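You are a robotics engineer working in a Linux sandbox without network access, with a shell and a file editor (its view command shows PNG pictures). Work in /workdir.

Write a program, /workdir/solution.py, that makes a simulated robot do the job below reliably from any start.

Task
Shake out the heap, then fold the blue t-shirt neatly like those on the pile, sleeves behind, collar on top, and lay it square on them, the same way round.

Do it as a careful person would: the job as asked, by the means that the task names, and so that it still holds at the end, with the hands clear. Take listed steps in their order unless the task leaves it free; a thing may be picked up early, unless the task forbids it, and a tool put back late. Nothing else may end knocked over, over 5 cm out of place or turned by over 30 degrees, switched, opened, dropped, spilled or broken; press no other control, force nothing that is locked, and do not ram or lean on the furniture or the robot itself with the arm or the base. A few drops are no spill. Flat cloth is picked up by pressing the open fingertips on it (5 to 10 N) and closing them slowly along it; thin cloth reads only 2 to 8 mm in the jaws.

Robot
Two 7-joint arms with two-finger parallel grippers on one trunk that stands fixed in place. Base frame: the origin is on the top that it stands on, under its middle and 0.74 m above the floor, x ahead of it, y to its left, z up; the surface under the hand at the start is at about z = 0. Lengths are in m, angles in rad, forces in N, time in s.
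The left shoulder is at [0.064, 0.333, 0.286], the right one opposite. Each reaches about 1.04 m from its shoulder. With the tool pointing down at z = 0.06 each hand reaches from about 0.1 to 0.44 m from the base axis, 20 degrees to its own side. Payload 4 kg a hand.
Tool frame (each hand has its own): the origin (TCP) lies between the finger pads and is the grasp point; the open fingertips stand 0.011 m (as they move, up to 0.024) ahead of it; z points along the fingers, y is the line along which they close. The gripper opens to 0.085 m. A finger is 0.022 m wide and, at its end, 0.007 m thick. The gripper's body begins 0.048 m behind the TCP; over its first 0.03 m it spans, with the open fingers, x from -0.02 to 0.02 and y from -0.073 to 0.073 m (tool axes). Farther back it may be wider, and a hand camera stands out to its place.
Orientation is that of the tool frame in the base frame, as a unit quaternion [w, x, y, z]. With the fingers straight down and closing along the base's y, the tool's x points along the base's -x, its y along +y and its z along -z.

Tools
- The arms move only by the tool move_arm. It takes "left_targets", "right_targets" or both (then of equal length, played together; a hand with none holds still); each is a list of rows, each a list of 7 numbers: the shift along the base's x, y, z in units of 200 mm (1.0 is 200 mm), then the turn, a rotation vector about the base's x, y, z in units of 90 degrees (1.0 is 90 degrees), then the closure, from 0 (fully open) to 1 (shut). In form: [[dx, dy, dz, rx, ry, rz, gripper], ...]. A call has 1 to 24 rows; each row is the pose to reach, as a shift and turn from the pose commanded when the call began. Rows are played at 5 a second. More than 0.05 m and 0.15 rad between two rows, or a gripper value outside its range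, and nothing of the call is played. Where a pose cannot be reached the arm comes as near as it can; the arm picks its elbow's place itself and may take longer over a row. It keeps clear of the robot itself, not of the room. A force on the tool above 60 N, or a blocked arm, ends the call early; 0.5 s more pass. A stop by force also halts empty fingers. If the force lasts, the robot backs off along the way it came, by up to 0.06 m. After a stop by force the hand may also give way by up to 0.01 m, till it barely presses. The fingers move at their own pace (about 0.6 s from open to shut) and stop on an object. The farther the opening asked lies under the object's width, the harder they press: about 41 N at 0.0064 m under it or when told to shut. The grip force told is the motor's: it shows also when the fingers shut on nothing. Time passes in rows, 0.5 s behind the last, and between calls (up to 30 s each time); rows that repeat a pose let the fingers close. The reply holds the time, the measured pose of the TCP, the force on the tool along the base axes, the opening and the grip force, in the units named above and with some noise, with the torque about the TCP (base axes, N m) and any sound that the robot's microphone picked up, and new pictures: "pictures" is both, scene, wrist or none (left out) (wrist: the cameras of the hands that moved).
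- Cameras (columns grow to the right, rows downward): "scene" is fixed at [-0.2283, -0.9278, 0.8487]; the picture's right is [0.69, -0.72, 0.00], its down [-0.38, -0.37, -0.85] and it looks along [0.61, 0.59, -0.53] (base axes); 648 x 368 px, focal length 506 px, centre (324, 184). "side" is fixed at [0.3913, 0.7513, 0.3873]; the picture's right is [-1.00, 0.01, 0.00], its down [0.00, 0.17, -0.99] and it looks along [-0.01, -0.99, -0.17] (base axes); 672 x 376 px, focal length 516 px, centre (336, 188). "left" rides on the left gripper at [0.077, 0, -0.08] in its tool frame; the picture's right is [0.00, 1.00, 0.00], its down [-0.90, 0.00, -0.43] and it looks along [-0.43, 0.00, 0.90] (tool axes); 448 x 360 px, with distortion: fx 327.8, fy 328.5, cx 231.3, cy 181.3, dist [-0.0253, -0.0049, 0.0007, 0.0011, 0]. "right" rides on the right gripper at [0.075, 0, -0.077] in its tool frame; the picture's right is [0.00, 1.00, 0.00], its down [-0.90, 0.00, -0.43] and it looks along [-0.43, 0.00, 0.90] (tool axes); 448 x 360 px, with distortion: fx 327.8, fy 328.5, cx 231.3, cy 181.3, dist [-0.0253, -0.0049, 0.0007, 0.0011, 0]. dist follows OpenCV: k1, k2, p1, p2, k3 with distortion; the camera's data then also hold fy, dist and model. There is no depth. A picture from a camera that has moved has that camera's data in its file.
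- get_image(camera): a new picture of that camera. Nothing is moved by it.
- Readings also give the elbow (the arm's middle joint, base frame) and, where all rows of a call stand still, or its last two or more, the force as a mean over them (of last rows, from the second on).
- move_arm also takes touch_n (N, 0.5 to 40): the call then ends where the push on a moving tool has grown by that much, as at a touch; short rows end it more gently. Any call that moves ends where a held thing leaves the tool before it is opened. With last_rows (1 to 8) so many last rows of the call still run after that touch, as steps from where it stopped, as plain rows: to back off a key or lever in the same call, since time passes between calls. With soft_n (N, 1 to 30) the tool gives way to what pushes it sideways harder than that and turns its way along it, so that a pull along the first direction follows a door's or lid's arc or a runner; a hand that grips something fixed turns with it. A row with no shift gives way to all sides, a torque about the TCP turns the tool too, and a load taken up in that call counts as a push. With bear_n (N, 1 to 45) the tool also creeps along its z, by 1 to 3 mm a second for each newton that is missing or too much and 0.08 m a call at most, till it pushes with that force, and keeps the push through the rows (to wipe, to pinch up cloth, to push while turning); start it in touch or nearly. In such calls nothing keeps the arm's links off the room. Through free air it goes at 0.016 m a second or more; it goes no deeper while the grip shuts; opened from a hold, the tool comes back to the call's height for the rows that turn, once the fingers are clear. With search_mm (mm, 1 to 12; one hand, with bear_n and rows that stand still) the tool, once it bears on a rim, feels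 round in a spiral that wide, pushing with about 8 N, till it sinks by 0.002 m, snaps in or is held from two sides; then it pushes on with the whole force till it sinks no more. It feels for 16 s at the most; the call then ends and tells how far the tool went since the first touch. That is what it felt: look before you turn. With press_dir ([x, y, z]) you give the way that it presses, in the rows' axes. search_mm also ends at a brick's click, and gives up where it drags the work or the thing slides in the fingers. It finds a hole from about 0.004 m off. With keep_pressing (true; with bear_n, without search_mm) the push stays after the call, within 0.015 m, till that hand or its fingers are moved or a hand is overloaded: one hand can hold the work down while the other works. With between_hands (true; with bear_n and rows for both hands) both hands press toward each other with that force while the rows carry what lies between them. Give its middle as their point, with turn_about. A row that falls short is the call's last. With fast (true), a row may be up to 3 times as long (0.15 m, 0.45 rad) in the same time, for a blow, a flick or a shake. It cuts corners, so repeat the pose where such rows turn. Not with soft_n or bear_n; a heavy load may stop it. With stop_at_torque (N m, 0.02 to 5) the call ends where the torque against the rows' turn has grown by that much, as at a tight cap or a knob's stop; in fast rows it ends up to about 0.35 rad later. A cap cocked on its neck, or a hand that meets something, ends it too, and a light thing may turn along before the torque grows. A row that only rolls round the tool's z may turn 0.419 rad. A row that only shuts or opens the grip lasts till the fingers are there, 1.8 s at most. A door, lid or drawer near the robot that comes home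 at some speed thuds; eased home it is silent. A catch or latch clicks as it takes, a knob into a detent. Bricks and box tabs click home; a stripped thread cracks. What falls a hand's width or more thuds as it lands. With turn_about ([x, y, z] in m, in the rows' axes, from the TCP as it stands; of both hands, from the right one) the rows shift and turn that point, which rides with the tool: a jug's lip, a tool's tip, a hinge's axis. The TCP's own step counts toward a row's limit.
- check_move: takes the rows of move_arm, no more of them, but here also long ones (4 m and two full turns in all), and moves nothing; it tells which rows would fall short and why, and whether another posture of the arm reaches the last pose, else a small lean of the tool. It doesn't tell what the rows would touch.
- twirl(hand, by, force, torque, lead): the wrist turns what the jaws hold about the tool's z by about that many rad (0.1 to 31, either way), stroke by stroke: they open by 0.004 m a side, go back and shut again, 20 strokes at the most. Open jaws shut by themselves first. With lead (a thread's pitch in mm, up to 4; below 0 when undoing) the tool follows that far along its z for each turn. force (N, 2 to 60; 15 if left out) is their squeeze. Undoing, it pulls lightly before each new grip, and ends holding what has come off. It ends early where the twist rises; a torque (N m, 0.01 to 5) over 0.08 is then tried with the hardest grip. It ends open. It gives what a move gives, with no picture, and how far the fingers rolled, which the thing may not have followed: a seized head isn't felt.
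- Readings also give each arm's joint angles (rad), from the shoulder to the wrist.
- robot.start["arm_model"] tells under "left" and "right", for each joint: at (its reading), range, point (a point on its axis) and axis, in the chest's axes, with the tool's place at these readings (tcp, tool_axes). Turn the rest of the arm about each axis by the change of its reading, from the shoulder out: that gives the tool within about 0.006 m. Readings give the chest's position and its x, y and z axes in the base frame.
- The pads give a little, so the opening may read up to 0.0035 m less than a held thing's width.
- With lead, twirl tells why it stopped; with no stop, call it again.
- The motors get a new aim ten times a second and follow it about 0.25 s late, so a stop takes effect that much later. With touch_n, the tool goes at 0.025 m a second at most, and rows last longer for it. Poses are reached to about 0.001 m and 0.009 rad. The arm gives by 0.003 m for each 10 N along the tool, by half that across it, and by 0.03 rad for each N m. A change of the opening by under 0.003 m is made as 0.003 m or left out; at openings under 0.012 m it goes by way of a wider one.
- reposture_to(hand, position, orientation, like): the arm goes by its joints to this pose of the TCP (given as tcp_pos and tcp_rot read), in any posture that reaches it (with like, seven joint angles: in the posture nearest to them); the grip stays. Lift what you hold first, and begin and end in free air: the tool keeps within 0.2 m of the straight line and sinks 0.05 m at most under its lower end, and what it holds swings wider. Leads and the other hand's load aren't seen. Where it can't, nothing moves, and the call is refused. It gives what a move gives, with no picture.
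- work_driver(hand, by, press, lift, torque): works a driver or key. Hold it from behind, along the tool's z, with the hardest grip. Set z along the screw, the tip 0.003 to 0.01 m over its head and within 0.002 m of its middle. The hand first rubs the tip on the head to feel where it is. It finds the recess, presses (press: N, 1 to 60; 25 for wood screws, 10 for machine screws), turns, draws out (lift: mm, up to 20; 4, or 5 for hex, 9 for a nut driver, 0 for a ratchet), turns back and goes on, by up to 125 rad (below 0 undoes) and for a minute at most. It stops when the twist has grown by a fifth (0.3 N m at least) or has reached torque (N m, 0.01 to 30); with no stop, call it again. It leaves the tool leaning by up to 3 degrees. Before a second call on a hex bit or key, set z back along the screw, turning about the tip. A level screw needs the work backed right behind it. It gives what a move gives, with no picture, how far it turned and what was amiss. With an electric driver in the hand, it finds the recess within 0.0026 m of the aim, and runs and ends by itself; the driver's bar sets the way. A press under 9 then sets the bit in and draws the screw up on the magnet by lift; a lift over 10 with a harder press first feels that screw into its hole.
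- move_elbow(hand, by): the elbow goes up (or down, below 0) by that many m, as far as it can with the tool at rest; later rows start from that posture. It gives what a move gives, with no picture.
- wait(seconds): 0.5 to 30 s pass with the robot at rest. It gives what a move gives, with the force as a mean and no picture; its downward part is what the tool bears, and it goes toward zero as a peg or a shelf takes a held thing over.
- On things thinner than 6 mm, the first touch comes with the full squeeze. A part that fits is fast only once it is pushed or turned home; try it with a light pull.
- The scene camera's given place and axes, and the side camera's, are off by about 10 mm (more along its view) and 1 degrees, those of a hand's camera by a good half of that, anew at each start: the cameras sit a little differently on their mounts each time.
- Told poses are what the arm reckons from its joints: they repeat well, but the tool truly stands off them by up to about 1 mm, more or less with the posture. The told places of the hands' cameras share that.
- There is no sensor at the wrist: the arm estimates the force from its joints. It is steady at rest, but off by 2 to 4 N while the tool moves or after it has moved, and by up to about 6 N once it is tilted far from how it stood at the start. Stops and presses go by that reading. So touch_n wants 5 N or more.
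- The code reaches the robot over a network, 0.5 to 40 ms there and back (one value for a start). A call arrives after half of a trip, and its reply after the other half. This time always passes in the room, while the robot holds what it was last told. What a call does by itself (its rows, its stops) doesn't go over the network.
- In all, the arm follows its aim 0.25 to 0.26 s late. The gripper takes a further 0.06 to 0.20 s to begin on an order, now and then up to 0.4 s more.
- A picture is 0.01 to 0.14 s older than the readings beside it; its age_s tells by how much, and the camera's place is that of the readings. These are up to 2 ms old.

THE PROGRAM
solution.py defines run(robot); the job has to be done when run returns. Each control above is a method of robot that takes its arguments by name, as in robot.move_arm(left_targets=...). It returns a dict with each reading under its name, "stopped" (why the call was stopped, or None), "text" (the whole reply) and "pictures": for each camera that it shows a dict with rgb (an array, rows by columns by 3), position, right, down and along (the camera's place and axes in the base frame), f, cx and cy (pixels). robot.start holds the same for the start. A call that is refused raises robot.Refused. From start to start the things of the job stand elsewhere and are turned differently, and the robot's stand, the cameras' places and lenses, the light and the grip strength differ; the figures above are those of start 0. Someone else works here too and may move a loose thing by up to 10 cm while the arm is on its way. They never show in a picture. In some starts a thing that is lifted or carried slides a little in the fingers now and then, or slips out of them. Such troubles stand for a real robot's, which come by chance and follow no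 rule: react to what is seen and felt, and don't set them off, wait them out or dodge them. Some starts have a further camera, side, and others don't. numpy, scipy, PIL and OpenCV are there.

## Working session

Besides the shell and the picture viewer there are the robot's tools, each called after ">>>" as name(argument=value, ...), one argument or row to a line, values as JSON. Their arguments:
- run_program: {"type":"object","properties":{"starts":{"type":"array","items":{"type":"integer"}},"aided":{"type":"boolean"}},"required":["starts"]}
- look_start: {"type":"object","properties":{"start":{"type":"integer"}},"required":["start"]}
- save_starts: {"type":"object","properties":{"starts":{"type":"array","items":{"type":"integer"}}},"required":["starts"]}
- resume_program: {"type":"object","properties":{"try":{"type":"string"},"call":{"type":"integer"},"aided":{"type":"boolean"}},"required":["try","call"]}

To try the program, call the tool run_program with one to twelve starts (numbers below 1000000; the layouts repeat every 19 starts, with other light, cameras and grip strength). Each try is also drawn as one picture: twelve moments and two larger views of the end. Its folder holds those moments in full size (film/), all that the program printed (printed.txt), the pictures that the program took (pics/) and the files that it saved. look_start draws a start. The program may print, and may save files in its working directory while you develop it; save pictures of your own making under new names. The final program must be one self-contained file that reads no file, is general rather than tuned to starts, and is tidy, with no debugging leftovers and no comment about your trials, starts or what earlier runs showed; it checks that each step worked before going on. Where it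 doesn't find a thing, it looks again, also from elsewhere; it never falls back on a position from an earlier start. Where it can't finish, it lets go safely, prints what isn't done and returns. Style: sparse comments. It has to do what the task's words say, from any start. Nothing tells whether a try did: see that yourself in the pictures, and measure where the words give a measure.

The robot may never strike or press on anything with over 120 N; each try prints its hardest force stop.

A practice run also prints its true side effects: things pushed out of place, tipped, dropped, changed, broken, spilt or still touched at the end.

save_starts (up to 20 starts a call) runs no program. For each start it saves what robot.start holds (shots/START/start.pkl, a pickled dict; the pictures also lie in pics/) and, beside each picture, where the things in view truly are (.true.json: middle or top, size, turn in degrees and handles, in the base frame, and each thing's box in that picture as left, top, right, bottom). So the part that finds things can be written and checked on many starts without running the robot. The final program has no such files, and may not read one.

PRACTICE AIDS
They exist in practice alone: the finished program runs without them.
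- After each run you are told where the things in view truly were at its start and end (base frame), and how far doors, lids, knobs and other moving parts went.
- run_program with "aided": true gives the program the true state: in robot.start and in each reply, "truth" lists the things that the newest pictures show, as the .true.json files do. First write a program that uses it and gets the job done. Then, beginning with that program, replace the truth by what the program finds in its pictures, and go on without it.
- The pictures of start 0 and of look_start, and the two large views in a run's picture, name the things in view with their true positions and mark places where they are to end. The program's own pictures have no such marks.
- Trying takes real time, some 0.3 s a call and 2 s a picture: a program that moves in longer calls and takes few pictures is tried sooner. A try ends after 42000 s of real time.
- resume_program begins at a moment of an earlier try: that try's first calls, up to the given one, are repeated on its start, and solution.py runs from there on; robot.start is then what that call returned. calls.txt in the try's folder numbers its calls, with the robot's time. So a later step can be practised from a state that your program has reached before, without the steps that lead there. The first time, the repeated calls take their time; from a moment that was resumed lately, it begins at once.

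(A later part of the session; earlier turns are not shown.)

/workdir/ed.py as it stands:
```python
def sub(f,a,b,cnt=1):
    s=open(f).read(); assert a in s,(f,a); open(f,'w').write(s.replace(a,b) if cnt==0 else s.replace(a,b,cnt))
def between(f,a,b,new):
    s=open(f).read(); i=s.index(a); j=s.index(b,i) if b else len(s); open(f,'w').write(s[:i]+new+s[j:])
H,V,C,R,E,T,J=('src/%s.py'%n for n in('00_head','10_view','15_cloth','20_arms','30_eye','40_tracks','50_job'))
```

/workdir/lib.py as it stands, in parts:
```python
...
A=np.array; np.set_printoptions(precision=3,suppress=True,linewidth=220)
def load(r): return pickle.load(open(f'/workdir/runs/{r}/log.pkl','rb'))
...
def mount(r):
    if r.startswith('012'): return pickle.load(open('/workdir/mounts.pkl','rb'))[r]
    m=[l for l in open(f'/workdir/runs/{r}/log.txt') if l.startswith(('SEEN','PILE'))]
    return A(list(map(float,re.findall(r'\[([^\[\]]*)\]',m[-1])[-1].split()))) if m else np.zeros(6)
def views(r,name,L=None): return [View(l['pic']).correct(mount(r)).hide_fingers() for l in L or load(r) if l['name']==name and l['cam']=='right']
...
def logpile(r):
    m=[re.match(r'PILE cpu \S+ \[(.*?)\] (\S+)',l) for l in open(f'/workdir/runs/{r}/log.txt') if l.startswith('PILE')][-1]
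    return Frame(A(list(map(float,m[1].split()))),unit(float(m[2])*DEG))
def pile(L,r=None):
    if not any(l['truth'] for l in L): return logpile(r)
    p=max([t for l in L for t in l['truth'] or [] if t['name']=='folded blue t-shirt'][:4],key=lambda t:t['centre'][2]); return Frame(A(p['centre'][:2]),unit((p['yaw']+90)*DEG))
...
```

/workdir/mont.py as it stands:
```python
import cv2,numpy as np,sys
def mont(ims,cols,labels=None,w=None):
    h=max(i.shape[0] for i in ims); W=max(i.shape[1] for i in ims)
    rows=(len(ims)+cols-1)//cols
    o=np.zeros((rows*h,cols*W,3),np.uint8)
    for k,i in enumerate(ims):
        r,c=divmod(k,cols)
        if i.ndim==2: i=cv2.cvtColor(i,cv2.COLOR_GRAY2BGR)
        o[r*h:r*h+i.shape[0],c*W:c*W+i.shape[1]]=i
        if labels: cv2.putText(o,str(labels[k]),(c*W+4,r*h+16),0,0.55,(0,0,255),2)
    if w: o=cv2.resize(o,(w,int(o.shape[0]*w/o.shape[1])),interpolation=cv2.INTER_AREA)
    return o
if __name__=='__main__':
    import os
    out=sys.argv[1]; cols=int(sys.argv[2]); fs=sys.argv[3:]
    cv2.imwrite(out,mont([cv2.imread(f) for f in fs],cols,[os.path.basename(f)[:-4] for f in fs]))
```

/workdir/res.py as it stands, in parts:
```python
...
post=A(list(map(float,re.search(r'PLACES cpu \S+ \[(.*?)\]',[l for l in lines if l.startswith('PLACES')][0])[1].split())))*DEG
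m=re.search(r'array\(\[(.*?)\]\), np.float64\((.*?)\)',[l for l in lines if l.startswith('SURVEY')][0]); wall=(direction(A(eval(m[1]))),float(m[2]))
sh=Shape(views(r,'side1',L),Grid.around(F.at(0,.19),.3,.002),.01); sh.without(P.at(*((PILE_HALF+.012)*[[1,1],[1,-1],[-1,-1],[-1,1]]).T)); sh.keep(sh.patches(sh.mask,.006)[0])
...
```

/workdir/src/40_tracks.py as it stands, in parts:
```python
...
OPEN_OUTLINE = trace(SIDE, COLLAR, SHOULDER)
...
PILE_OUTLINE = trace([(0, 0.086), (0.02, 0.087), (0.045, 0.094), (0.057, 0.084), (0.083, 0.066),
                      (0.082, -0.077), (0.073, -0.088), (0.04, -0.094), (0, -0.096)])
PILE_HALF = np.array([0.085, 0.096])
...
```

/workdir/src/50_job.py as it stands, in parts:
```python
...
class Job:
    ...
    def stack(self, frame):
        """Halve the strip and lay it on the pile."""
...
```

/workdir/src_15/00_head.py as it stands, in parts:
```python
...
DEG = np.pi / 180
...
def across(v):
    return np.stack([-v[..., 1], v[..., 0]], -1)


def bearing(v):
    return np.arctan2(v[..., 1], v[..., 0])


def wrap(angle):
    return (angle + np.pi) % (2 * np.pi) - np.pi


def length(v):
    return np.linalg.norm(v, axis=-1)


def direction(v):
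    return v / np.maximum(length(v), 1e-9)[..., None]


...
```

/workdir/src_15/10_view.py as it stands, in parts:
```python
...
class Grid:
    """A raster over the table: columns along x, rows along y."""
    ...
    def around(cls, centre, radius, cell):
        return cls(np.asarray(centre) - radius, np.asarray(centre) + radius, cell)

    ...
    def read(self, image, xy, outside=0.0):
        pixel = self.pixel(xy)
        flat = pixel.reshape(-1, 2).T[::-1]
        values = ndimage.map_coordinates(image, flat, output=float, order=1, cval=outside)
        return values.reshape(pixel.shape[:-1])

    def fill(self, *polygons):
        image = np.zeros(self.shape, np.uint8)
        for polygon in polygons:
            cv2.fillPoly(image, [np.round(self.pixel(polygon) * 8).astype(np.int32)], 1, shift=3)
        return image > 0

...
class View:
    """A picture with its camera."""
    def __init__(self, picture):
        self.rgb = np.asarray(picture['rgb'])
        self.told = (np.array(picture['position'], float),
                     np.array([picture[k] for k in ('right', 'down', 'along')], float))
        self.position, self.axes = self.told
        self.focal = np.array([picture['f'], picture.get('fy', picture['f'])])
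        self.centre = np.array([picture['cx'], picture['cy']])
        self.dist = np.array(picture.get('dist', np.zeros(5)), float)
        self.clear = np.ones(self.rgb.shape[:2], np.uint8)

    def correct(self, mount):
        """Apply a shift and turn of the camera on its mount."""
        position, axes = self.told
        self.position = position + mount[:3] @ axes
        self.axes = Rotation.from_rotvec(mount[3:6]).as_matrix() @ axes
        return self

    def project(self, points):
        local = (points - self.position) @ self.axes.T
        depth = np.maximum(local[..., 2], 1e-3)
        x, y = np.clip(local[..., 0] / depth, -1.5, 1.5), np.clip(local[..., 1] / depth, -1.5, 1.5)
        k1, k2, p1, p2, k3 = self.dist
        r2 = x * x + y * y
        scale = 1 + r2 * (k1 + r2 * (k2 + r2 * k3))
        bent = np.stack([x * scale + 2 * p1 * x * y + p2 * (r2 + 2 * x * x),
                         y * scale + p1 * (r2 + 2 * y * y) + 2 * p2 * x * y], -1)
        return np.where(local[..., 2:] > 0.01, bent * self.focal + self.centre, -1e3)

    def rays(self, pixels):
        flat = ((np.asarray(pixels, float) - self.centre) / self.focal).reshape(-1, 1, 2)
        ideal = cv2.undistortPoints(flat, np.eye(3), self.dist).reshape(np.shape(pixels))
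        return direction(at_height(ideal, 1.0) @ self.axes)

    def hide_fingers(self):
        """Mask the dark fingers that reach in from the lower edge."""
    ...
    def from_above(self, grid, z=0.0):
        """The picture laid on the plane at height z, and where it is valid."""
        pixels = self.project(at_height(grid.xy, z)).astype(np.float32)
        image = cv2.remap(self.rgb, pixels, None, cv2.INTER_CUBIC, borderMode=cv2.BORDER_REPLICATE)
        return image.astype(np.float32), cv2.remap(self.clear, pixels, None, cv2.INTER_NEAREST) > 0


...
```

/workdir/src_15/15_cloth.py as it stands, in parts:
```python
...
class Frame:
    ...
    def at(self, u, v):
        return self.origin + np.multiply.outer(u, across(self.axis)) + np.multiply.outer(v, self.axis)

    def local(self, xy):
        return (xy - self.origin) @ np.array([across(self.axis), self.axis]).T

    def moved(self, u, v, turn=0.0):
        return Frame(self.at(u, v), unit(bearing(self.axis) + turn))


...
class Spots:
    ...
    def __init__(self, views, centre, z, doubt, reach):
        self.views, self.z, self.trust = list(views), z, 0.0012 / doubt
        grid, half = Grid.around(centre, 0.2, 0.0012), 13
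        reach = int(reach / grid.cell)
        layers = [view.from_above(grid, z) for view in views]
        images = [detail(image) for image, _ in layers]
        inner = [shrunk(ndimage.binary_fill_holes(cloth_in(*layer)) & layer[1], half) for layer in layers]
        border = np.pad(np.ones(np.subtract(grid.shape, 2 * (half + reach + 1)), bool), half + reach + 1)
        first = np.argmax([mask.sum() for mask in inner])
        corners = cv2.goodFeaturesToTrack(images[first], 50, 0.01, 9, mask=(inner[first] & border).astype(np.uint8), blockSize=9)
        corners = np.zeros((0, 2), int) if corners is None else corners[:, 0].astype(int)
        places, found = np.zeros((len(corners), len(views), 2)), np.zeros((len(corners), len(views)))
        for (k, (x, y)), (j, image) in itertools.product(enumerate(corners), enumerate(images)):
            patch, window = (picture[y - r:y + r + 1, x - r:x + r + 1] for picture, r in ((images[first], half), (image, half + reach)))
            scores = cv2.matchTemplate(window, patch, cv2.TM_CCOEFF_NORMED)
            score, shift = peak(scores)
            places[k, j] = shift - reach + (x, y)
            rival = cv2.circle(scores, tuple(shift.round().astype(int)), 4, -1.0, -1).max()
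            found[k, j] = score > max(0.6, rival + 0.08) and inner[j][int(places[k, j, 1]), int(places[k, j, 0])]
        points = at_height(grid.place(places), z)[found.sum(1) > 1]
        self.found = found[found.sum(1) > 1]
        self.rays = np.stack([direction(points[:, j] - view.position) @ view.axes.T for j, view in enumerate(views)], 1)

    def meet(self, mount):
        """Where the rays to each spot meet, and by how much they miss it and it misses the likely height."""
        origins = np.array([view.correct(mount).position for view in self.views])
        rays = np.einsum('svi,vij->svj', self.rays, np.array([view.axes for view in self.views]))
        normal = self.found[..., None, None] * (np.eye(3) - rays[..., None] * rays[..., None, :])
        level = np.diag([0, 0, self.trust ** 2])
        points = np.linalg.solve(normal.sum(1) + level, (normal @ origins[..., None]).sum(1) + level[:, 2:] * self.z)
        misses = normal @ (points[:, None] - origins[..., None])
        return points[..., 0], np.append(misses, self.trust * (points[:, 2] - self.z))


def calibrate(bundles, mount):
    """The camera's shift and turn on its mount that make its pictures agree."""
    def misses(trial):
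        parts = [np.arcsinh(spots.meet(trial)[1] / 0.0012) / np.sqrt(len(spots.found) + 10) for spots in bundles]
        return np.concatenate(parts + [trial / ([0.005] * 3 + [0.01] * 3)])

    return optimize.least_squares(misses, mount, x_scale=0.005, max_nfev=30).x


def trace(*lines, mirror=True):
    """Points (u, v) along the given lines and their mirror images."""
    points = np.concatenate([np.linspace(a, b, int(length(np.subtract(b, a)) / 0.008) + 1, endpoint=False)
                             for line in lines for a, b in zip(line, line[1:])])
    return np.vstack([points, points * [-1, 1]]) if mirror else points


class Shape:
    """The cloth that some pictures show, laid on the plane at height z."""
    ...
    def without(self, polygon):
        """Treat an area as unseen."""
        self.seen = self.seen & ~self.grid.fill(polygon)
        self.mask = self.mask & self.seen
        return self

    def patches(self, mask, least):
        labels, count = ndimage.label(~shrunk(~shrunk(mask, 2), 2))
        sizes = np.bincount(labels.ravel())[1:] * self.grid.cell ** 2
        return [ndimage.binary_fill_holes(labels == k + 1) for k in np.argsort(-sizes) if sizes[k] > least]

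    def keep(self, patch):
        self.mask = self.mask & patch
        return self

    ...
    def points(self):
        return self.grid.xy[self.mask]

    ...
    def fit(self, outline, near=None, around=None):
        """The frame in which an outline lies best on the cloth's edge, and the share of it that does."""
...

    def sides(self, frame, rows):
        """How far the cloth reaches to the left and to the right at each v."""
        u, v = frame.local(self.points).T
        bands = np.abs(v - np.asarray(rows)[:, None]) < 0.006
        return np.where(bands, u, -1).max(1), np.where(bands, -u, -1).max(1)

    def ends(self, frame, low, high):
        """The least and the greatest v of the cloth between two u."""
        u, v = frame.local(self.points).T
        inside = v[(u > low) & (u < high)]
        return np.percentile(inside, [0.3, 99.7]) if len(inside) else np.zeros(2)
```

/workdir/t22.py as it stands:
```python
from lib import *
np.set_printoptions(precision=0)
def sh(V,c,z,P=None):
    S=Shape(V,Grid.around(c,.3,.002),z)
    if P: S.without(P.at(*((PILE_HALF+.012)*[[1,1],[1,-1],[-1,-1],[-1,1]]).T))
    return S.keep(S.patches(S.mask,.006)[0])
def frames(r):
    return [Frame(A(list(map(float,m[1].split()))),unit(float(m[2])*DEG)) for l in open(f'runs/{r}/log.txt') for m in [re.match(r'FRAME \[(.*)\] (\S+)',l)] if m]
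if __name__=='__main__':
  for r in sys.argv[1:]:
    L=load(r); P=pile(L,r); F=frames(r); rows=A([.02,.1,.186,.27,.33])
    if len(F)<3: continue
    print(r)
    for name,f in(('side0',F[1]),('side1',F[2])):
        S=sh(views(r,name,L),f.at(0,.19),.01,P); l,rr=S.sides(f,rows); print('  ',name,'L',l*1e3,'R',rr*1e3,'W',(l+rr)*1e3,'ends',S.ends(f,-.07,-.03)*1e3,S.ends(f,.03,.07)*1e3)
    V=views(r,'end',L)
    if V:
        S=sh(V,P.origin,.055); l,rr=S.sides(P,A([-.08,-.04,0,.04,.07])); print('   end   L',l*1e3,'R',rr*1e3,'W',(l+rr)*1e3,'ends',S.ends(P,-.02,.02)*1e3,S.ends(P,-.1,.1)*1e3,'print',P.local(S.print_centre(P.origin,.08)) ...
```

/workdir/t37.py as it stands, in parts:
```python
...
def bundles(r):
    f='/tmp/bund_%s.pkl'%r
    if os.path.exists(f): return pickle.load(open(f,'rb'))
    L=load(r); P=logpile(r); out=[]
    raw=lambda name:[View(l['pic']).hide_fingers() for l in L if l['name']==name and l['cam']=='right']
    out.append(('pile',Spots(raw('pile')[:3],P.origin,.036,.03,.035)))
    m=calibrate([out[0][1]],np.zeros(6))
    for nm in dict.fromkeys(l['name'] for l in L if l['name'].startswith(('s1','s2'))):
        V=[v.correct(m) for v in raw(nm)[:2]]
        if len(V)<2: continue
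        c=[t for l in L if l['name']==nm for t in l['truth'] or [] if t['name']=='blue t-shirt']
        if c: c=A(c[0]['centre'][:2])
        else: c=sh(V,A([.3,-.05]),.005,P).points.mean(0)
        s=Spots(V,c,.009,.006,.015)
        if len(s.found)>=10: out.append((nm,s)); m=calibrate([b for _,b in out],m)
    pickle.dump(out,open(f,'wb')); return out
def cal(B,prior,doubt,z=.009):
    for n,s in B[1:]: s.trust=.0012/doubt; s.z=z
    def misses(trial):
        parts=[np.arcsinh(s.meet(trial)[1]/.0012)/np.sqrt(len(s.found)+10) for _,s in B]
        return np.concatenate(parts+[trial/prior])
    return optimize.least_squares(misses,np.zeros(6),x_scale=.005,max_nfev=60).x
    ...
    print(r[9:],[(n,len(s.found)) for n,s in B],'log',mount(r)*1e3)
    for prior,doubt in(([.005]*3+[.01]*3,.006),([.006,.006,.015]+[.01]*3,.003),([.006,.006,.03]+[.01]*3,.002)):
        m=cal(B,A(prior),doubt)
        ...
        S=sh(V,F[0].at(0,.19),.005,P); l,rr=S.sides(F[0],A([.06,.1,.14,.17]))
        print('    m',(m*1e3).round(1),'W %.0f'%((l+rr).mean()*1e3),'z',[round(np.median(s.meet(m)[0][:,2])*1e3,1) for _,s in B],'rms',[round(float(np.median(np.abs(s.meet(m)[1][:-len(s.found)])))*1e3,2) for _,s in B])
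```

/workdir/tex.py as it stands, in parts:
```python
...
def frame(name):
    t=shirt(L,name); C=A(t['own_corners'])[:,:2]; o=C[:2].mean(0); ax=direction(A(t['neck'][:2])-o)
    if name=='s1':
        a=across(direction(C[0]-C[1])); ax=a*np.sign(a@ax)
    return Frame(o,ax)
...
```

```bash
cd /workdir; cat > t38.py <<'E'
from lib import *
from t22 import sh,frames
np.set_printoptions(precision=1)
ims=[];lab=[]
for r in sys.argv[1:]:
    L=load(r); P=logpile(r); F=frames(r)
    if not F: continue
    nm=[l['name'] for l in L if l['name'].startswith('s2')][-1]
    out=[r[9:]]
    for v in views(r,'pile',L)[:3]:
        S=Shape([v],Grid.around(P.origin,.13,.001),.032); S.keep(S.grid.fill(P.at(*((PILE_HALF+.015)*[[1,1],[1,-1],[-1,-1],[-1,1]]).T)))
        l,rr=S.sides(P,A([-.04,0,.04])); out+=['%.0fx%.0f'%((l+rr).mean()*1e3,np.diff(S.ends(P,-.02,.02))[0]*1e3)]
    out+=['| shirt']
    for v in views(r,nm,L):
        S=Shape([v],Grid.around(F[0].at(0,.19),.3,.002),.005); S.without(P.at(*((PILE_HALF+.012)*[[1,1],[1,-1],[-1,-1],[-1,1]]).T)); S.keep(S.patches(S.mask,.006)[0])
        l,rr=S.sides(F[0],A([.06,.1,.14,.17])); out+=['%.0f+%.0f=%.0f'%(l.mean()*1e3,rr.mean()*1e3,(l+rr).mean()*1e3),'h%.2f'%v.position[2]]
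    print(*out,'f',v.focal)
    v=views(r,nm,L)[0]; M=A([-across(F[0].axis),F[0].axis])
    g=Grid((-.22,-.04),(.22,.42),.001); g.xy=F[0].origin+g.xy@M
    im,ok=v.from_above(g,.005); im=np.ascontiguousarray(np.clip(im,0,255).astype('u1')[::-1,:,::-1])
    cv2.rectangle(im,(220-145,420-385),(220+145,420),(0,255,255),1); ims.append(im); lab.append(r[9:])
cv2.imwrite('v/a.png',mont(ims,4,lab))
E
python3 t38.py $(ls runs | grep -E '^015') 2>&1 | cut -c1-230
```

```text
589 165x179 162x177 163x186 | shirt 144+144=288 h0.54 145+142=286 h0.55 f [327.8 328.5]
590 167x181 166x181 173x181 | shirt 144+144=289 h0.54 146+144=290 h0.55 f [327.8 328.5]
592 164x178 163x176 169x181 | shirt 143+142=284 h0.54 143+141=285 h0.55 f [327.8 328.5]
593 173x188 173x190 175x199 | shirt 148+149=297 h0.54 150+147=297 h0.55 f [327.8 328.5]
596 175x190 176x192 175x199 | shirt 154+149=302 h0.54 153+150=303 h0.55 f [327.8 328.5]
597 171x185 171x186 170x194 | shirt 149+149=298 h0.54 148+149=296 h0.55 f [327.8 328.5]
598 165x178 165x177 165x187 | shirt 144+141=285 h0.54 146+140=286 h0.55 f [327.8 328.5]
601 169x185 170x184 169x194 | shirt 147+146=293 h0.54 146+147=293 h0.55 f [327.8 328.5]
604 169x183 167x181 165x187 | shirt 148+142=289 h0.54 145+144=289 h0.55 f [327.8 328.5]
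605 167x182 166x182 176x181 | shirt 145+144=289 h0.54 144+145=289 h0.55 f [327.8 328.5]
606 166x179 164x178 175x178 | shirt 144+142=285 h0.54 144+143=286 h0.55 f [327.8 328.5]
607 175x189 175x191 177x198 | shirt 150+148=297 h0.54 149+148=297 h0.55 f [327.8 328.5]
```

View /workdir/v/a.png

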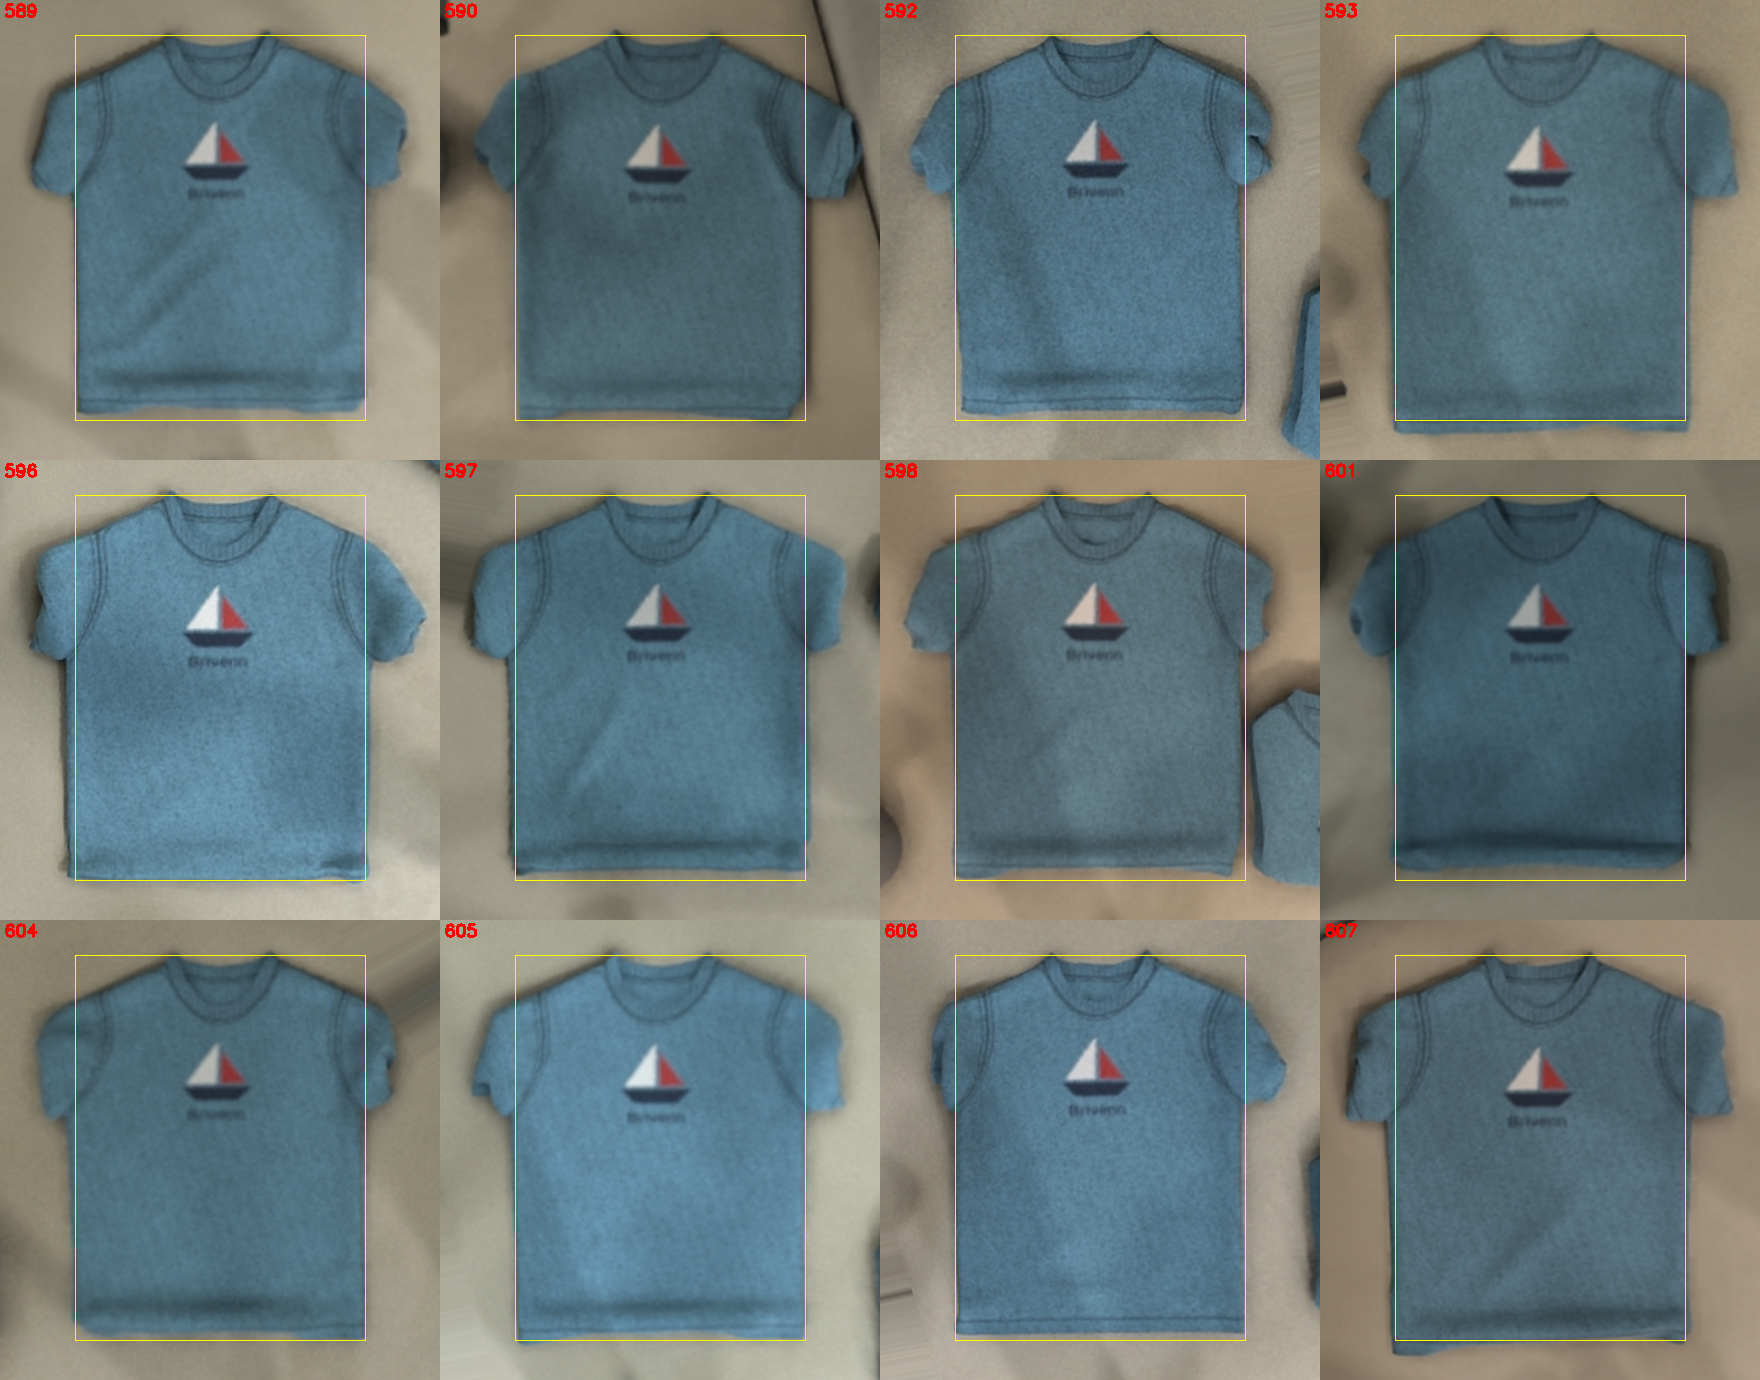

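```bash
cd /workdir; rm -rf src_e10; cp -r src src_e10; cat > e11.py <<'E'
from ed import *
sub(V,"""        self.position, self.axes = self.told
        self.focal = np.array([picture['f'], picture.get('fy', picture['f'])])
""","""        self.position, self.axes = self.told
        self.focal, self.zoom = np.array([picture['f'], picture.get('fy', picture['f'])]), 1.0
""")
sub(V,'''"""Apply a shift and turn of the camera on its mount."""''','''"""Apply a shift and turn of the camera on its mount, and a change of its focal length."""''')
sub(V,"""        self.position = position + mount[:3] @ axes
""","""        self.position, self.zoom = position + mount[:3] @ axes, 1 + mount[6]
""")
sub(V,"bent * self.focal + self.centre","bent * self.zoom * self.focal + self.centre")
sub(V,"- self.centre) / self.focal)","- self.centre) / (self.zoom * self.focal))")
sub(C,"""        self.rays = np.stack([direction(points[:, j] - view.position) @ view.axes.T for j, view in enumerate(views)], 1)
""","""        self.rays = np.stack([(points[:, j] - view.position) @ view.axes.T / [1, 1, view.zoom]
                              for j, view in enumerate(views)], 1)
""")
sub(C,"""        rays = np.einsum('svi,vij->svj', self.rays, np.array([view.axes for view in self.views]))
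""","""        axes = np.array([view.axes for view in self.views])
        rays = np.einsum('svi,vij->svj', direction(self.rays * [1, 1, 1 + mount[6]]), axes)
""")
sub(C,"[0.005] * 3 + [0.01] * 3)","[0.005] * 3 + [0.01] * 3 + [0.03])")
sub(E,"np.zeros(6)","np.zeros(7)")
sub('lib.py',"    return A(list(map(float,re.findall(r'\\[([^\\[\\]]*)\\]',m[-1])[-1].split()))) if m else np.zeros(6)","    return np.append(A(list(map(float,re.findall(r'\\[([^\\[\\]]*)\\]',m[-1])[-1].split()))) if m else np.zeros(6),0)[:7]")
E
python3 e11.py; rm /tmp/bund_*; sed -i 's/np.zeros(6)/np.zeros(7)/g' t37.py
python3 - <<'E'
s=open('/workdir/t37.py').read()
s=s.replace("(([.005]*3+[.01]*3,.006),([.006,.006,.015]+[.01]*3,.003),([.006,.006,.03]+[.01]*3,.002))","(([.005]*3+[.01]*3+[.03],.006),([.01]*3+[.02]*3+[.1],.006),([.03]*3+[.06]*3+[.3],.006))")
s=s.replace("print('    m'","m1=cal(B[:1],A(prior),doubt); print('    pile only %.0f'%(m1[6]*1e3),'m'")
open('/workdir/t37.py','w').write(s)
E
python3 t37.py $(ls runs | grep -E '^015') 2>&1 | sed 's/np.float64//g' | cut -c1-230
```

```text
589 [('pile', 42), ('s1', 46), ('s2', 44)] log [-3. -2. -0. -9.  3.  0.  0.]
    pile only -2 m [-3. -2. -0. -9.  3.  0. -4.] W 287 z [(37.2), (12.0), (9.0)] rms [0.07, 0.15, 0.04]
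    pile only -3 m [ -3.  -1.  -0. -10.   3.   0.  -6.] W 288 z [(37.4), (11.7), (8.4)] rms [0.07, 0.17, 0.06]
    pile only 18 m [ -3.  -1.  -1. -12.   2.   2.  11.] W 284 z [(37.0), (11.6), (8.0)] rms [0.06, 0.14, 0.07]
590 [('pile', 41), ('s2', 45)] log [-4. -3. -0. -3. -6. -1.  0.]
    pile only -3 m [-4. -3. -0. -3. -6. -1. -1.] W 288 z [(37.7), (3.9)] rms [0.16, 0.2]
    pile only -5 m [ -5.  -4.  -0.  -1. -10.  -2.   7.] W 287 z [(37.2), (5.4)] rms [0.07, 0.13]
    pile only 9 m [ -6.  -6.  -0.  -0. -12.  -4.  31.] W 281 z [(36.0), (6.7)] rms [0.05, 0.09]
592 [('pile', 46), ('s1', 43), ('s2', 44)] log [-0.  1.  0.  5. -3. -0.  0.]
    pile only 2 m [-0.  1. -0.  5. -4. -0.  5.] W 282 z [(35.9), (9.2), (7.0)] rms [0.09, 0.11, 0.14]
    pile only 8 m [-1.  0. -0.  5. -5. -1. 18.] W 279 z [(35.8), (9.4), (7.7)] rms [0.08, 0.11, 0.11]
    pile only 15 m [-1.  0. -2.  5. -5. -1. 29.] W 277 z [(35.8), (9.4), (7.9)] rms [0.09, 0.11, 0.1]
593 [('pile', 43), ('s1', 44), ('s2', 46)] log [-2. -3. -0. -3.  3.  0.  0.]
    pile only -2 m [-2. -3. -0. -4.  3.  0. -2.] W 296 z [(39.1), (8.2), (9.0)] rms [0.09, 0.19, 0.08]
    pile only -6 m [-2. -3.  0. -3.  2. -0. -0.] W 296 z [(38.2), (8.2), (9.0)] rms [0.07, 0.18, 0.08]
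    pile only -4 m [-3. -4.  3. -3.  2. -3. 12.] W 291 z [(36.9), (8.3), (9.1)] rms [0.06, 0.17, 0.08]
596 [('pile', 47), ('s1', 44), ('s2', 44), ('s2_2', 49)] log [ 3. -0.  0. -7.  1.  0.  0.]
    pile only -1 m [ 3. -0.  0. -7.  1. -0. -1.] W 301 z [(35.8), (7.6), (10.5), (4.6)] rms [0.14, 0.2, 0.17, 0.18]
    pile only -4 m [  3.   0.   1. -10.   2.  -0.  11.] W 297 z [(36.9), (7.4), (9.9), (4.4)] rms [0.11, 0.23, 0.18, 0.18]
    pile only -1 m [  4.   0.   7. -12.   4.  -4.  38.] W 286 z [(35.9), (7.7), (9.3), (4.7)] rms [0.08, 0.22, 0.16, 0.18]
597 [('pile', 42), ('s1', 47), ('s2', 44)] log [-2.  3.  0. 14.  2.  0.  0.]
    pile only 7 m [-2.  3.  0. 13.  2.  0. 12.] W 293 z [(39.0), (8.6), (7.0)] rms [0.06, 0.1, 0.17]
    pile only 18 m [-3.  2.  0. 14.  1. -1. 29.] W 288 z [(37.9), (9.5), (7.7)] rms [0.05, 0.13, 0.12]
    pile only 10 m [-3.  1.  2. 16.  1. -6. 25.] W 288 z [(37.5), (9.7), (8.1)] rms [0.05, 0.12, 0.08]
598 [('pile', 42), ('s1', 45), ('s2', 46)] log [ 2. -2. -0.  2. -9. -1.  0.]
    pile only -0 m [ 2. -2. -0.  1. -8. -1.  3.] W 284 z [(36.7), (7.3), (6.6)] rms [0.1, 0.31, 0.19]
    pile only -0 m [  1.  -2.  -0.   2. -10.  -1.  17.] W 280 z [(36.3), (8.2), (7.3)] rms [0.06, 0.25, 0.14]
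    pile only 6 m [  1.  -3.  -1.   1. -10.  -2.  37.] W 275 z [(35.8), (8.8), (7.8)] rms [0.06, 0.22, 0.13]
601 [('pile', 45), ('s1', 47), ('s2', 39)] log [-1. -0.  0. -4. -2. -0.  0.]
    pile only -2 m [-2. -0.  0. -4. -2. -0. -1.] W 292 z [(36.5), (12.1), (10.4)] rms [0.08, 0.2, 0.15]
    pile only -8 m [-2.  0.  0. -6. -3. -0.  7.] W 290 z [(36.4), (11.3), (10.2)] rms [0.06, 0.19, 0.13]
    pile only -11 m [-2.  1.  2. -9. -4.  2. 30.] W 283 z [(35.5), (10.5), (10.0)] rms [0.05, 0.2, 0.12]
604 [('pile', 45), ('s1', 44), ('s2', 40)] log [-2.  4.  0.  0. -3. -1.  0.]
    pile only 3 m [-2.  4.  0. -0. -3. -1.  3.] W 286 z [(36.1), (11.8), (8.9)] rms [0.09, 0.13, 0.08]
    pile only 6 m [-2.  4.  1. -2. -4. -1. 10.] W 285 z [(35.9), (11.4), (8.8)] rms [0.07, 0.14, 0.09]
    pile only 3 m [-2.  4.  1. -4. -4. -3. 22.] W 282 z [(35.5), (11.2), (8.7)] rms [0.06, 0.16, 0.12]
605 [('pile', 40), ('s1', 46), ('s2', 40)] log [ 1.  0.  0.  4. -2. -0.  0.]
    pile only 2 m [ 1.  0.  0.  3. -1. -0.  4.] W 287 z [(39.3), (9.2), (7.5)] rms [0.12, 0.21, 0.14]
    pile only 8 m [ 1. -1.  0.  4. -1. -0. 15.] W 284 z [(38.2), (9.6), (7.9)] rms [0.11, 0.19, 0.14]
    pile only 15 m [ 2. -1.  1.  4. -0. -4. 30.] W 279 z [(37.2), (9.9), (8.2)] rms [0.1, 0.16, 0.15]
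606 [('pile', 40), ('s1_2', 38), ('s1_3', 44), ('s2', 45), ('s1_4', 49), ('s2_2', 46)] log [ 4. -0.  0.  9. -4. -0.  0.]
    pile only 4 m [ 4. -1.  0.  9. -4. -0.  8.] W 283 z [(39.5), (9.0), (8.2), (8.1), (7.9), (5.8)] rms [0.12, 0.19, 0.09, 0.19, 0.09, 0.12]
    pile only 16 m [ 5. -2. -0. 11. -2. -0. 18.] W 280 z [(36.8), (9.2), (8.3), (8.4), (8.1), (6.1)] rms [0.09, 0.18, 0.07, 0.16, 0.08, 0.1]
    pile only 27 m [ 5. -3. -1. 13. -1. -1. 15.] W 281 z [(35.7), (9.3), (8.4), (8.7), (8.2), (6.2)] rms [0.09, 0.2, 0.06, 0.15, 0.06, 0.1]
607 [('pile', 40), ('s1', 47), ('s2', 46)] log [-2.  0.  0.  1. -1. -0.  0.]
    pile only 0 m [-1.  0.  0.  1. -0. -0.  2.] W 296 z [(38.7), (6.3), (6.2)] rms [0.11, 0.14, 0.12]
    pile only -0 m [-2. -0.  1.  1. -1. -0. 15.] W 292 z [(37.7), (6.5), (6.4)] rms [0.1, 0.12, 0.11]
    pile only -4 m [-2. -1.  6. -1. -2. -2. 40.] W 282 z [(36.1), (6.8), (6.7)] rms [0.08, 0.14, 0.1]
```

```bash
cd /workdir; cat > t39.py <<'E'
from lib import *
from t22 import sh,frames
np.set_printoptions(precision=0)
for r in sys.argv[1:]:
    L=load(r); F=frames(r); nm=[l['name'] for l in L if l['name'].startswith('s2')][-1]
    print(r)
    for l in [l for l in L if l['name']=='pile'][:1]:
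        for t in l['truth']: 
            if 'folded' in t['name']: print('   ',t)
    for l in [l for l in L if l['name']==nm][:2]:
        t=[t for t in l['truth'] if t['name']=='blue t-shirt'][0]
        f=lambda q:(F[0].local(A(q)[...,:2])*1e3).round().astype(int).tolist()
        print('   corners',f(t['corners']),'own',f(t['own_corners']),'neck',f(t['neck']),'centre',f(t['centre']),t['lies_open'],t['box'])
E
python3 t39.py 015_start592 015_start606 015_start596 015_start607 015_start593; cat shots/1/pics/000_right.json; echo; cat shots/7/pics/000_right.json
```

```text
015_start592
    {'name': 'folded blue t-shirt', 'centre': [0.253, -0.228, 0.03], 'size': [0.18, 0.199, 0.02], 'yaw': -85.0, 'tilt': 0, 'foot_top_z': [0.02, 0.041]}
    {'name': 'folded blue t-shirt', 'centre': [0.247, -0.223, 0.01], 'size': [0.18, 0.199, 0.02], 'yaw': -88.0, 'tilt': 0, 'foot_top_z': [-0.002, 0.022]}
{"position": [0.4211, -0.2176, 0.3732], "right": [0.0021, 1.0, -0.0008], "down": [0.9021, -0.0015, 0.4315], "along": [0.4315, -0.0016, -0.9021], "f": 327.8, "cx": 231.3, "cy": 181.3, "fy": 328.5, "dist": [-0.0253, -0.0049, 0.0007, 0.0011, 0], "model": "radial", "age_s": 0.09}
{"position": [0.3738, -0.3048, 0.3862], "right": [0.001, 1.0, 0.0005], "down": [0.9024, -0.0011, 0.431], "along": [0.431, -0.0, -0.9024], "f": 327.8, "cx": 231.3, "cy": 181.3, "fy": 328.5, "dist": [-0.0253, -0.0049, 0.0007, 0.0011, 0], "model": "radial", "age_s": 0.056}Traceback (most recent call last):
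  File "/workdir/t39.py", line 13, in <module>
    print('   corners',f(t['corners']),'own',f(t['own_corners']),'neck',f(t['neck']),'centre',f(t['centre']),t['lies_open'],t['box'])
                                                                                                                            ~^^^^^^^
KeyError: 'box'
```

```bash
cd /workdir; sed -i "s/,t\['box'\])/)/" t39.py; python3 t39.py 015_start592 015_start606 015_start598 015_start596 015_start607 015_start593; python3 -c "
import json,glob
for k in range(19):
    for cam in('right','left','scene'):
        j=json.load(open(f'shots/{k}/pics/000_{cam}.json')); print(j['f'],end=' ')
    print()
"
```

```text
015_start592
    {'name': 'folded blue t-shirt', 'centre': [0.253, -0.228, 0.03], 'size': [0.18, 0.199, 0.02], 'yaw': -85.0, 'tilt': 0, 'foot_top_z': [0.02, 0.041]}
    {'name': 'folded blue t-shirt', 'centre': [0.247, -0.223, 0.01], 'size': [0.18, 0.199, 0.02], 'yaw': -88.0, 'tilt': 0, 'foot_top_z': [-0.002, 0.022]}
   corners [[-142, 6], [-154, 329], [155, 333], [144, 5]] own [[144, 5], [-142, 6], [-149, 277], [157, 269]] neck [0, 379] centre [2, 203] 0.92
   corners [[-142, 6], [-154, 329], [155, 333], [144, 5]] own [[144, 5], [-142, 6], [-149, 277], [157, 269]] neck [0, 379] centre [2, 203] 0.92
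015_start606
    {'name': 'folded blue t-shirt', 'centre': [0.444, -0.336, 0.03], 'size': [0.18, 0.199, 0.02], 'yaw': -45.0, 'tilt': 0, 'foot_top_z': [0.02, 0.041]}
    {'name': 'folded blue t-shirt', 'centre': [0.437, -0.336, 0.01], 'size': [0.18, 0.199, 0.02], 'yaw': -47.0, 'tilt': 0, 'foot_top_z': [-0.002, 0.022]}
   corners [[-147, 5], [-146, 340], [156, 334], [147, 3]] own [[147, 3], [-147, 5], [-144, 284], [164, 268]] neck [0, 380] centre [0, 204] 0.92
   corners [[-147, 5], [-146, 340], [156, 334], [147, 3]] own [[147, 3], [-147, 5], [-144, 284], [164, 268]] neck [0, 380] centre [0, 204] 0.92
015_start598
    {'name': 'folded blue t-shirt', 'centre': [0.401, -0.299, 0.03], 'size': [0.18, 0.199, 0.02], 'yaw': -43.0, 'tilt': 0, 'foot_top_z': [0.02, 0.041]}
    {'name': 'folded blue t-shirt', 'centre': [0.394, -0.3, 0.01], 'size': [0.18, 0.199, 0.02], 'yaw': -45.0, 'tilt': 0, 'foot_top_z': [-0.002, 0.022]}
   corners [[-132, 1], [-173, 314], [167, 328], [150, 1]] own [[150, 1], [-124, 9], [-149, 277], [151, 275]] neck [-1, 380] centre [4, 203] 0.91
   corners [[-132, 1], [-173, 314], [167, 328], [150, 1]] own [[150, 1], [-124, 9], [-149, 277], [151, 275]] neck [-1, 380] centre [4, 203] 0.91
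015_start596
    {'name': 'folded blue t-shirt', 'centre': [0.507, -0.487, 0.03], 'size': [0.18, 0.199, 0.02], 'yaw': -67.0, 'tilt': 0, 'foot_top_z': [0.02, 0.041]}
    {'name': 'folded blue t-shirt', 'centre': [0.497, -0.489, 0.01], 'size': [0.18, 0.199, 0.02], 'yaw': -70.0, 'tilt': 0, 'foot_top_z': [-0.002, 0.022]}
   corners [[-154, 324], [169, 321], [148, 9], [-141, 7]] own [[147, 10], [-141, 7], [-164, 269], [159, 272]] neck [1, 371] centre [1, 193] 0.92
   corners [[-154, 324], [169, 321], [148, 9], [-141, 7]] own [[147, 10], [-141, 7], [-164, 269], [159, 272]] neck [1, 371] centre [1, 193] 0.92
015_start607
    {'name': 'folded blue t-shirt', 'centre': [0.15, -0.515, 0.03], 'size': [0.18, 0.199, 0.02], 'yaw': -70.0, 'tilt': 0, 'foot_top_z': [0.02, 0.041]}
    {'name': 'folded blue t-shirt', 'centre': [0.141, -0.509, 0.01], 'size': [0.18, 0.199, 0.02], 'yaw': -73.0, 'tilt': 0, 'foot_top_z': [-0.002, 0.022]}
   corners [[-167, 320], [177, 311], [143, -12], [-141, 0]] own [[143, -12], [-141, 0], [-146, 271], [165, 273]] neck [2, 370] centre [1, 193] 0.93
   corners [[-167, 320], [177, 311], [143, -12], [-141, 0]] own [[143, -12], [-141, 0], [-146, 271], [165, 273]] neck [2, 370] centre [1, 193] 0.93
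015_start593
    {'name': 'folded blue t-shirt', 'centre': [0.347, -0.482, 0.03], 'size': [0.18, 0.199, 0.02], 'yaw': -55.0, 'tilt': 0, 'foot_top_z': [0.02, 0.041]}
    {'name': 'folded blue t-shirt', 'centre': [0.338, -0.483, 0.01], 'size': [0.18, 0.199, 0.02], 'yaw': -57.0, 'tilt': 0, 'foot_top_z': [-0.002, 0.022]}
   corners [[-144, -8], [-168, 319], [144, 329], [145, -7]] own [[145, -7], [-144, -8], [-156, 271], [150, 273]] neck [1, 371] centre [1, 193] 0.95
   corners [[-144, -8], [-168, 319], [144, 329], [145, -7]] own [[145, -7], [-144, -8], [-156, 271], [150, 273]] neck [1, 371] centre [1, 193] 0.95
327.8 327.8 505.5 
327.8 327.8 505.5 
327.8 327.8 505.5 
327.8 327.8 505.5 
327.8 327.8 505.5 
327.8 327.8 505.5 
327.8 327.8 505.5 
327.8 327.8 505.5 
327.8 327.8 505.5 
327.8 327.8 505.5 
327.8 327.8 505.5 
327.8 327.8 505.5 
327.8 327.8 505.5 
327.8 327.8 505.5 
327.8 327.8 505.5 
327.8 327.8 505.5 
327.8 327.8 505.5 
327.8 327.8 505.5 
327.8 327.8 505.5 
```

```bash
cd /workdir; cat > e12.py <<'E'
from ed import *
between(C,"def calibrate(","def trace(",'''def calibrate(bundles, mount):
    """The camera's shift and turn on its mount that make its pictures agree; the focal length stays."""
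    def misses(trial):
        meetings = [spots.meet(np.append(trial, mount[6])) for spots in bundles]
        parts = [np.arcsinh(miss / 0.0012) / np.sqrt(len(points) + 10) for points, miss in meetings]
        return np.concatenate(parts + [trial / ([0.007] * 3 + [0.015] * 3)])

    return np.append(optimize.least_squares(misses, mount[:6], x_scale=0.005, max_nfev=30).x, mount[6])


''')
sub(C,'''    def sides(self, frame, rows):''','''    def oversize(self, outline, frame):
        """By what part the cloth looks larger than an outline that lies on its edge."""
        distance = self.grid.distance(self.mask)

        def gaps(change):
            return self.grid.read(distance, frame.moved(*change[:3]).at(*(outline * (1 + change[3])).T))

        return optimize.least_squares(gaps, np.zeros(4), loss='soft_l1', f_scale=0.002, x_scale=[1, 1, 10, 10]).x[3]

    def sides(self, frame, rows):''')
E
python3 e12.py
cat > t40.py <<'E'
from lib import *
from t22 import sh,frames
from t37 import bundles
Z=[]
for r in sys.argv[1:]:
    B=bundles(r); L=load(r); P=logpile(r); F=frames(r)
    if not F: continue
    nm=[l['name'] for l in L if l['name'].startswith('s2')][-1]
    m=np.zeros(7); s=B[0][1]; out=[r[9:]]
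    for it in range(4):
        m=calibrate([s],m); h=np.median(s.meet(m)[0][:,2])
        S=Shape(s.views,Grid.around(P.origin,.25,.002),h-.006); P,share=S.fit(PILE_OUTLINE,P); o=S.oversize(PILE_OUTLINE,P); m[6]+=o; out+=['h%.1f o%+.1f'%(h*1e3,o*100)]
    m=calibrate([b for _,b in B],m)
    V=[View(l['pic']).correct(m).hide_fingers() for l in L if l['name']==nm and l['cam']=='right']
    S=sh(V,F[0].at(0,.19),.005,P); f,_=S.fit(OPEN_OUTLINE,F[0]); l,rr=S.sides(f,A([.06,.1,.14,.17]))
    out+=['zoom %+.1f'%(m[6]*100),(m[:6]*1e3).round(),'W %.0f'%((l+rr).mean()*1e3),'os %+.1f'%(100*S.oversize(OPEN_OUTLINE,f))]; Z.append((m[6],(l+rr).mean()))
    T=[t for l in L if l['name']==nm for t in l['truth'] or [] if t['name']=='blue t-shirt']
    if T:
        p=pile(L); out+=['neck',(f.local(A(T[0]['neck'][:2]))*1e3).round(),'pile',(p.local(P.origin)*1e3).round(),'%.1f'%(wrap(bearing(P.axis)-bearing(p.axis))/DEG)]
    print(*out,flush=True)
print(np.mean(Z,0),np.std(Z,0))
E
python3 t40.py $(ls runs | grep -E '^01[45]') 2>&1 | cut -c1-230
```

```text
570 h36.3 o+2.6 h35.7 o+0.1 h35.7 o-0.1 h35.7 o+0.1 zoom +2.7 [ 4. -1.  0. -2. -4. -1.] W 286 os -1.7
571 h38.3 o+0.8 h38.1 o+0.2 h38.0 o-0.1 h38.0 o+0.1 zoom +1.0 [ 4. -2.  0. -1. -5.  0.] W 288 os -0.7
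572 h37.2 o+2.6 h36.5 o+0.2 h36.5 o-0.1 h36.5 o+0.1 zoom +2.8 [-6.  0.  0.  0.  5.  0.] W 286 os -1.8
573 h35.2 o+3.0 h34.4 o+0.4 h34.3 o+0.0 h34.3 o+0.1 zoom +3.5 [ 1.  1.  0. -3.  1.  0.] W 284 os -2.3
574 h33.6 o+0.1 h33.6 o+0.1 h33.5 o-0.0 h33.5 o+0.0 zoom +0.2 [-2. -2. -0.  4. -9. -1.] W 288 os -0.9
577 h36.7 o-0.1 h36.7 o-0.1 h36.7 o+0.1 h36.7 o-0.0 zoom -0.1 [-1. -3.  0.  6. -2. -1.] W 283 os -2.5
579 h36.5 o+1.3 h36.2 o+0.0 h36.2 o+0.0 h36.2 o-0.0 zoom +1.3 [ 3. -1.  0. -2. -0.  0.] W 288 os -0.5
582 h35.3 o+0.8 h35.0 o+0.0 h35.0 o+0.1 h35.0 o+0.0 zoom +0.9 [  1.   4.   1.  -3. -12.  -1.] W 286 os -1.3
585 h36.6 o-0.8 h36.8 o+0.0 h36.8 o-0.1 h36.8 o-0.0 zoom -0.9 [ 4. -1. -0.  4. -8. -1.] W 292 os +0.3
586 h38.8 o+1.5 h38.4 o+0.2 h38.3 o-0.0 h38.3 o+0.0 zoom +1.7 [-4.  4.  1. 10. -4. -1.] W 286 os -1.4
587 h42.0 o+0.3 h41.9 o+0.0 h41.9 o+0.0 h41.9 o-0.0 zoom +0.3 [-1. -4. -0.  3. -8. -1.] W 291 os +0.1
588 h37.2 o-0.5 h37.3 o+0.0 h37.3 o+0.0 h37.3 o-0.0 zoom -0.5 [-1. -5. -0. -4. -0. -0.] W 288 os -0.7
589 h39.0 o-2.5 h39.6 o-0.1 h39.7 o-0.0 h39.7 o+0.0 zoom -2.6 [-3. -1. -0. -9.  3.  0.] W 293 os +1.2 neck [  1. 373.] pile [-1. -1.] -0.6
590 h40.4 o-0.8 h40.7 o-0.1 h40.8 o-0.0 h40.8 o-0.0 zoom -0.9 [-5. -4. -0. -2. -8. -1.] W 291 os +0.3 neck [ -6. 376.] pile [ 1. -1.] 0.3
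592 h35.2 o-1.6 h35.7 o-0.0 h35.7 o+0.1 h35.7 o-0.1 zoom -1.6 [-1.  1. -0.  7. -4. -1.] W 289 os -0.6 neck [ -5. 376.] pile [-0. -0.] -0.6
593 h38.4 o+3.6 h37.3 o+0.4 h37.2 o+0.0 h37.2 o+0.0 zoom +4.0 [-2. -3. -0. -6.  2. -0.] W 285 os -1.9 neck [  1. 378.] pile [-1. -0.] -0.3
596 h38.7 o+4.9 h37.6 o+0.4 h37.5 o-0.1 h37.5 o+0.0 zoom +5.2 [  3.  -0.   0. -11.   2.  -0.] W 285 os -2.0 neck [  1. 381.] pile [ 0. -0.] -0.5
597 h35.3 o+2.5 h35.0 o+0.1 h35.0 o-0.0 h35.0 o+0.0 zoom +2.5 [-2.  2.  0. 14.  1. -0.] W 289 os -0.8 neck [  1. 377.] pile [-1. -2.] 0.2
598 h35.9 o-1.1 h36.1 o+0.0 h36.1 o+0.0 h36.1 o+0.0 zoom -1.0 [  1.  -2.  -0.   3. -10.  -1.] W 288 os -0.9 neck [ -2. 378.] pile [-0. -1.] -0.6
601 h35.7 o+2.0 h34.9 o+0.1 h34.8 o+0.1 h34.8 o+0.1 zoom +2.3 [-2.  0.  0. -7. -3. -0.] W 286 os -1.7 neck [  3. 379.] pile [-2.  1.] -0.8
604 h37.2 o-0.1 h37.3 o-0.1 h37.3 o+0.1 h37.3 o-0.0 zoom -0.1 [-2.  4.  1. -1. -4. -1.] W 288 os -0.6 neck [ -3. 375.] pile [-3. -0.] 0.0
605 h38.5 o-0.1 h38.6 o-0.0 h38.6 o-0.0 h38.6 o-0.0 zoom -0.1 [ 1. -0.  0.  5. -1. -0.] W 289 os -0.5 neck [ -1. 374.] pile [-2.  3.] -0.9
606 h35.7 o-0.7 h35.9 o+0.1 h35.9 o+0.0 h35.9 o+0.0 zoom -0.6 [ 4. -1. -0. 12. -3. -0.] W 287 os -1.1 neck [ -2. 379.] pile [0. 0.] -0.5
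607 h38.1 o+4.1 h37.0 o+0.1 h37.0 o+0.1 h37.0 o+0.0 zoom +4.3 [-2. -1.  0. -1. -1. -0.] W 284 os -2.3 neck [  1. 378.] pile [-2. -2.] -1.4
[0. 0.] [0. 0.]
```

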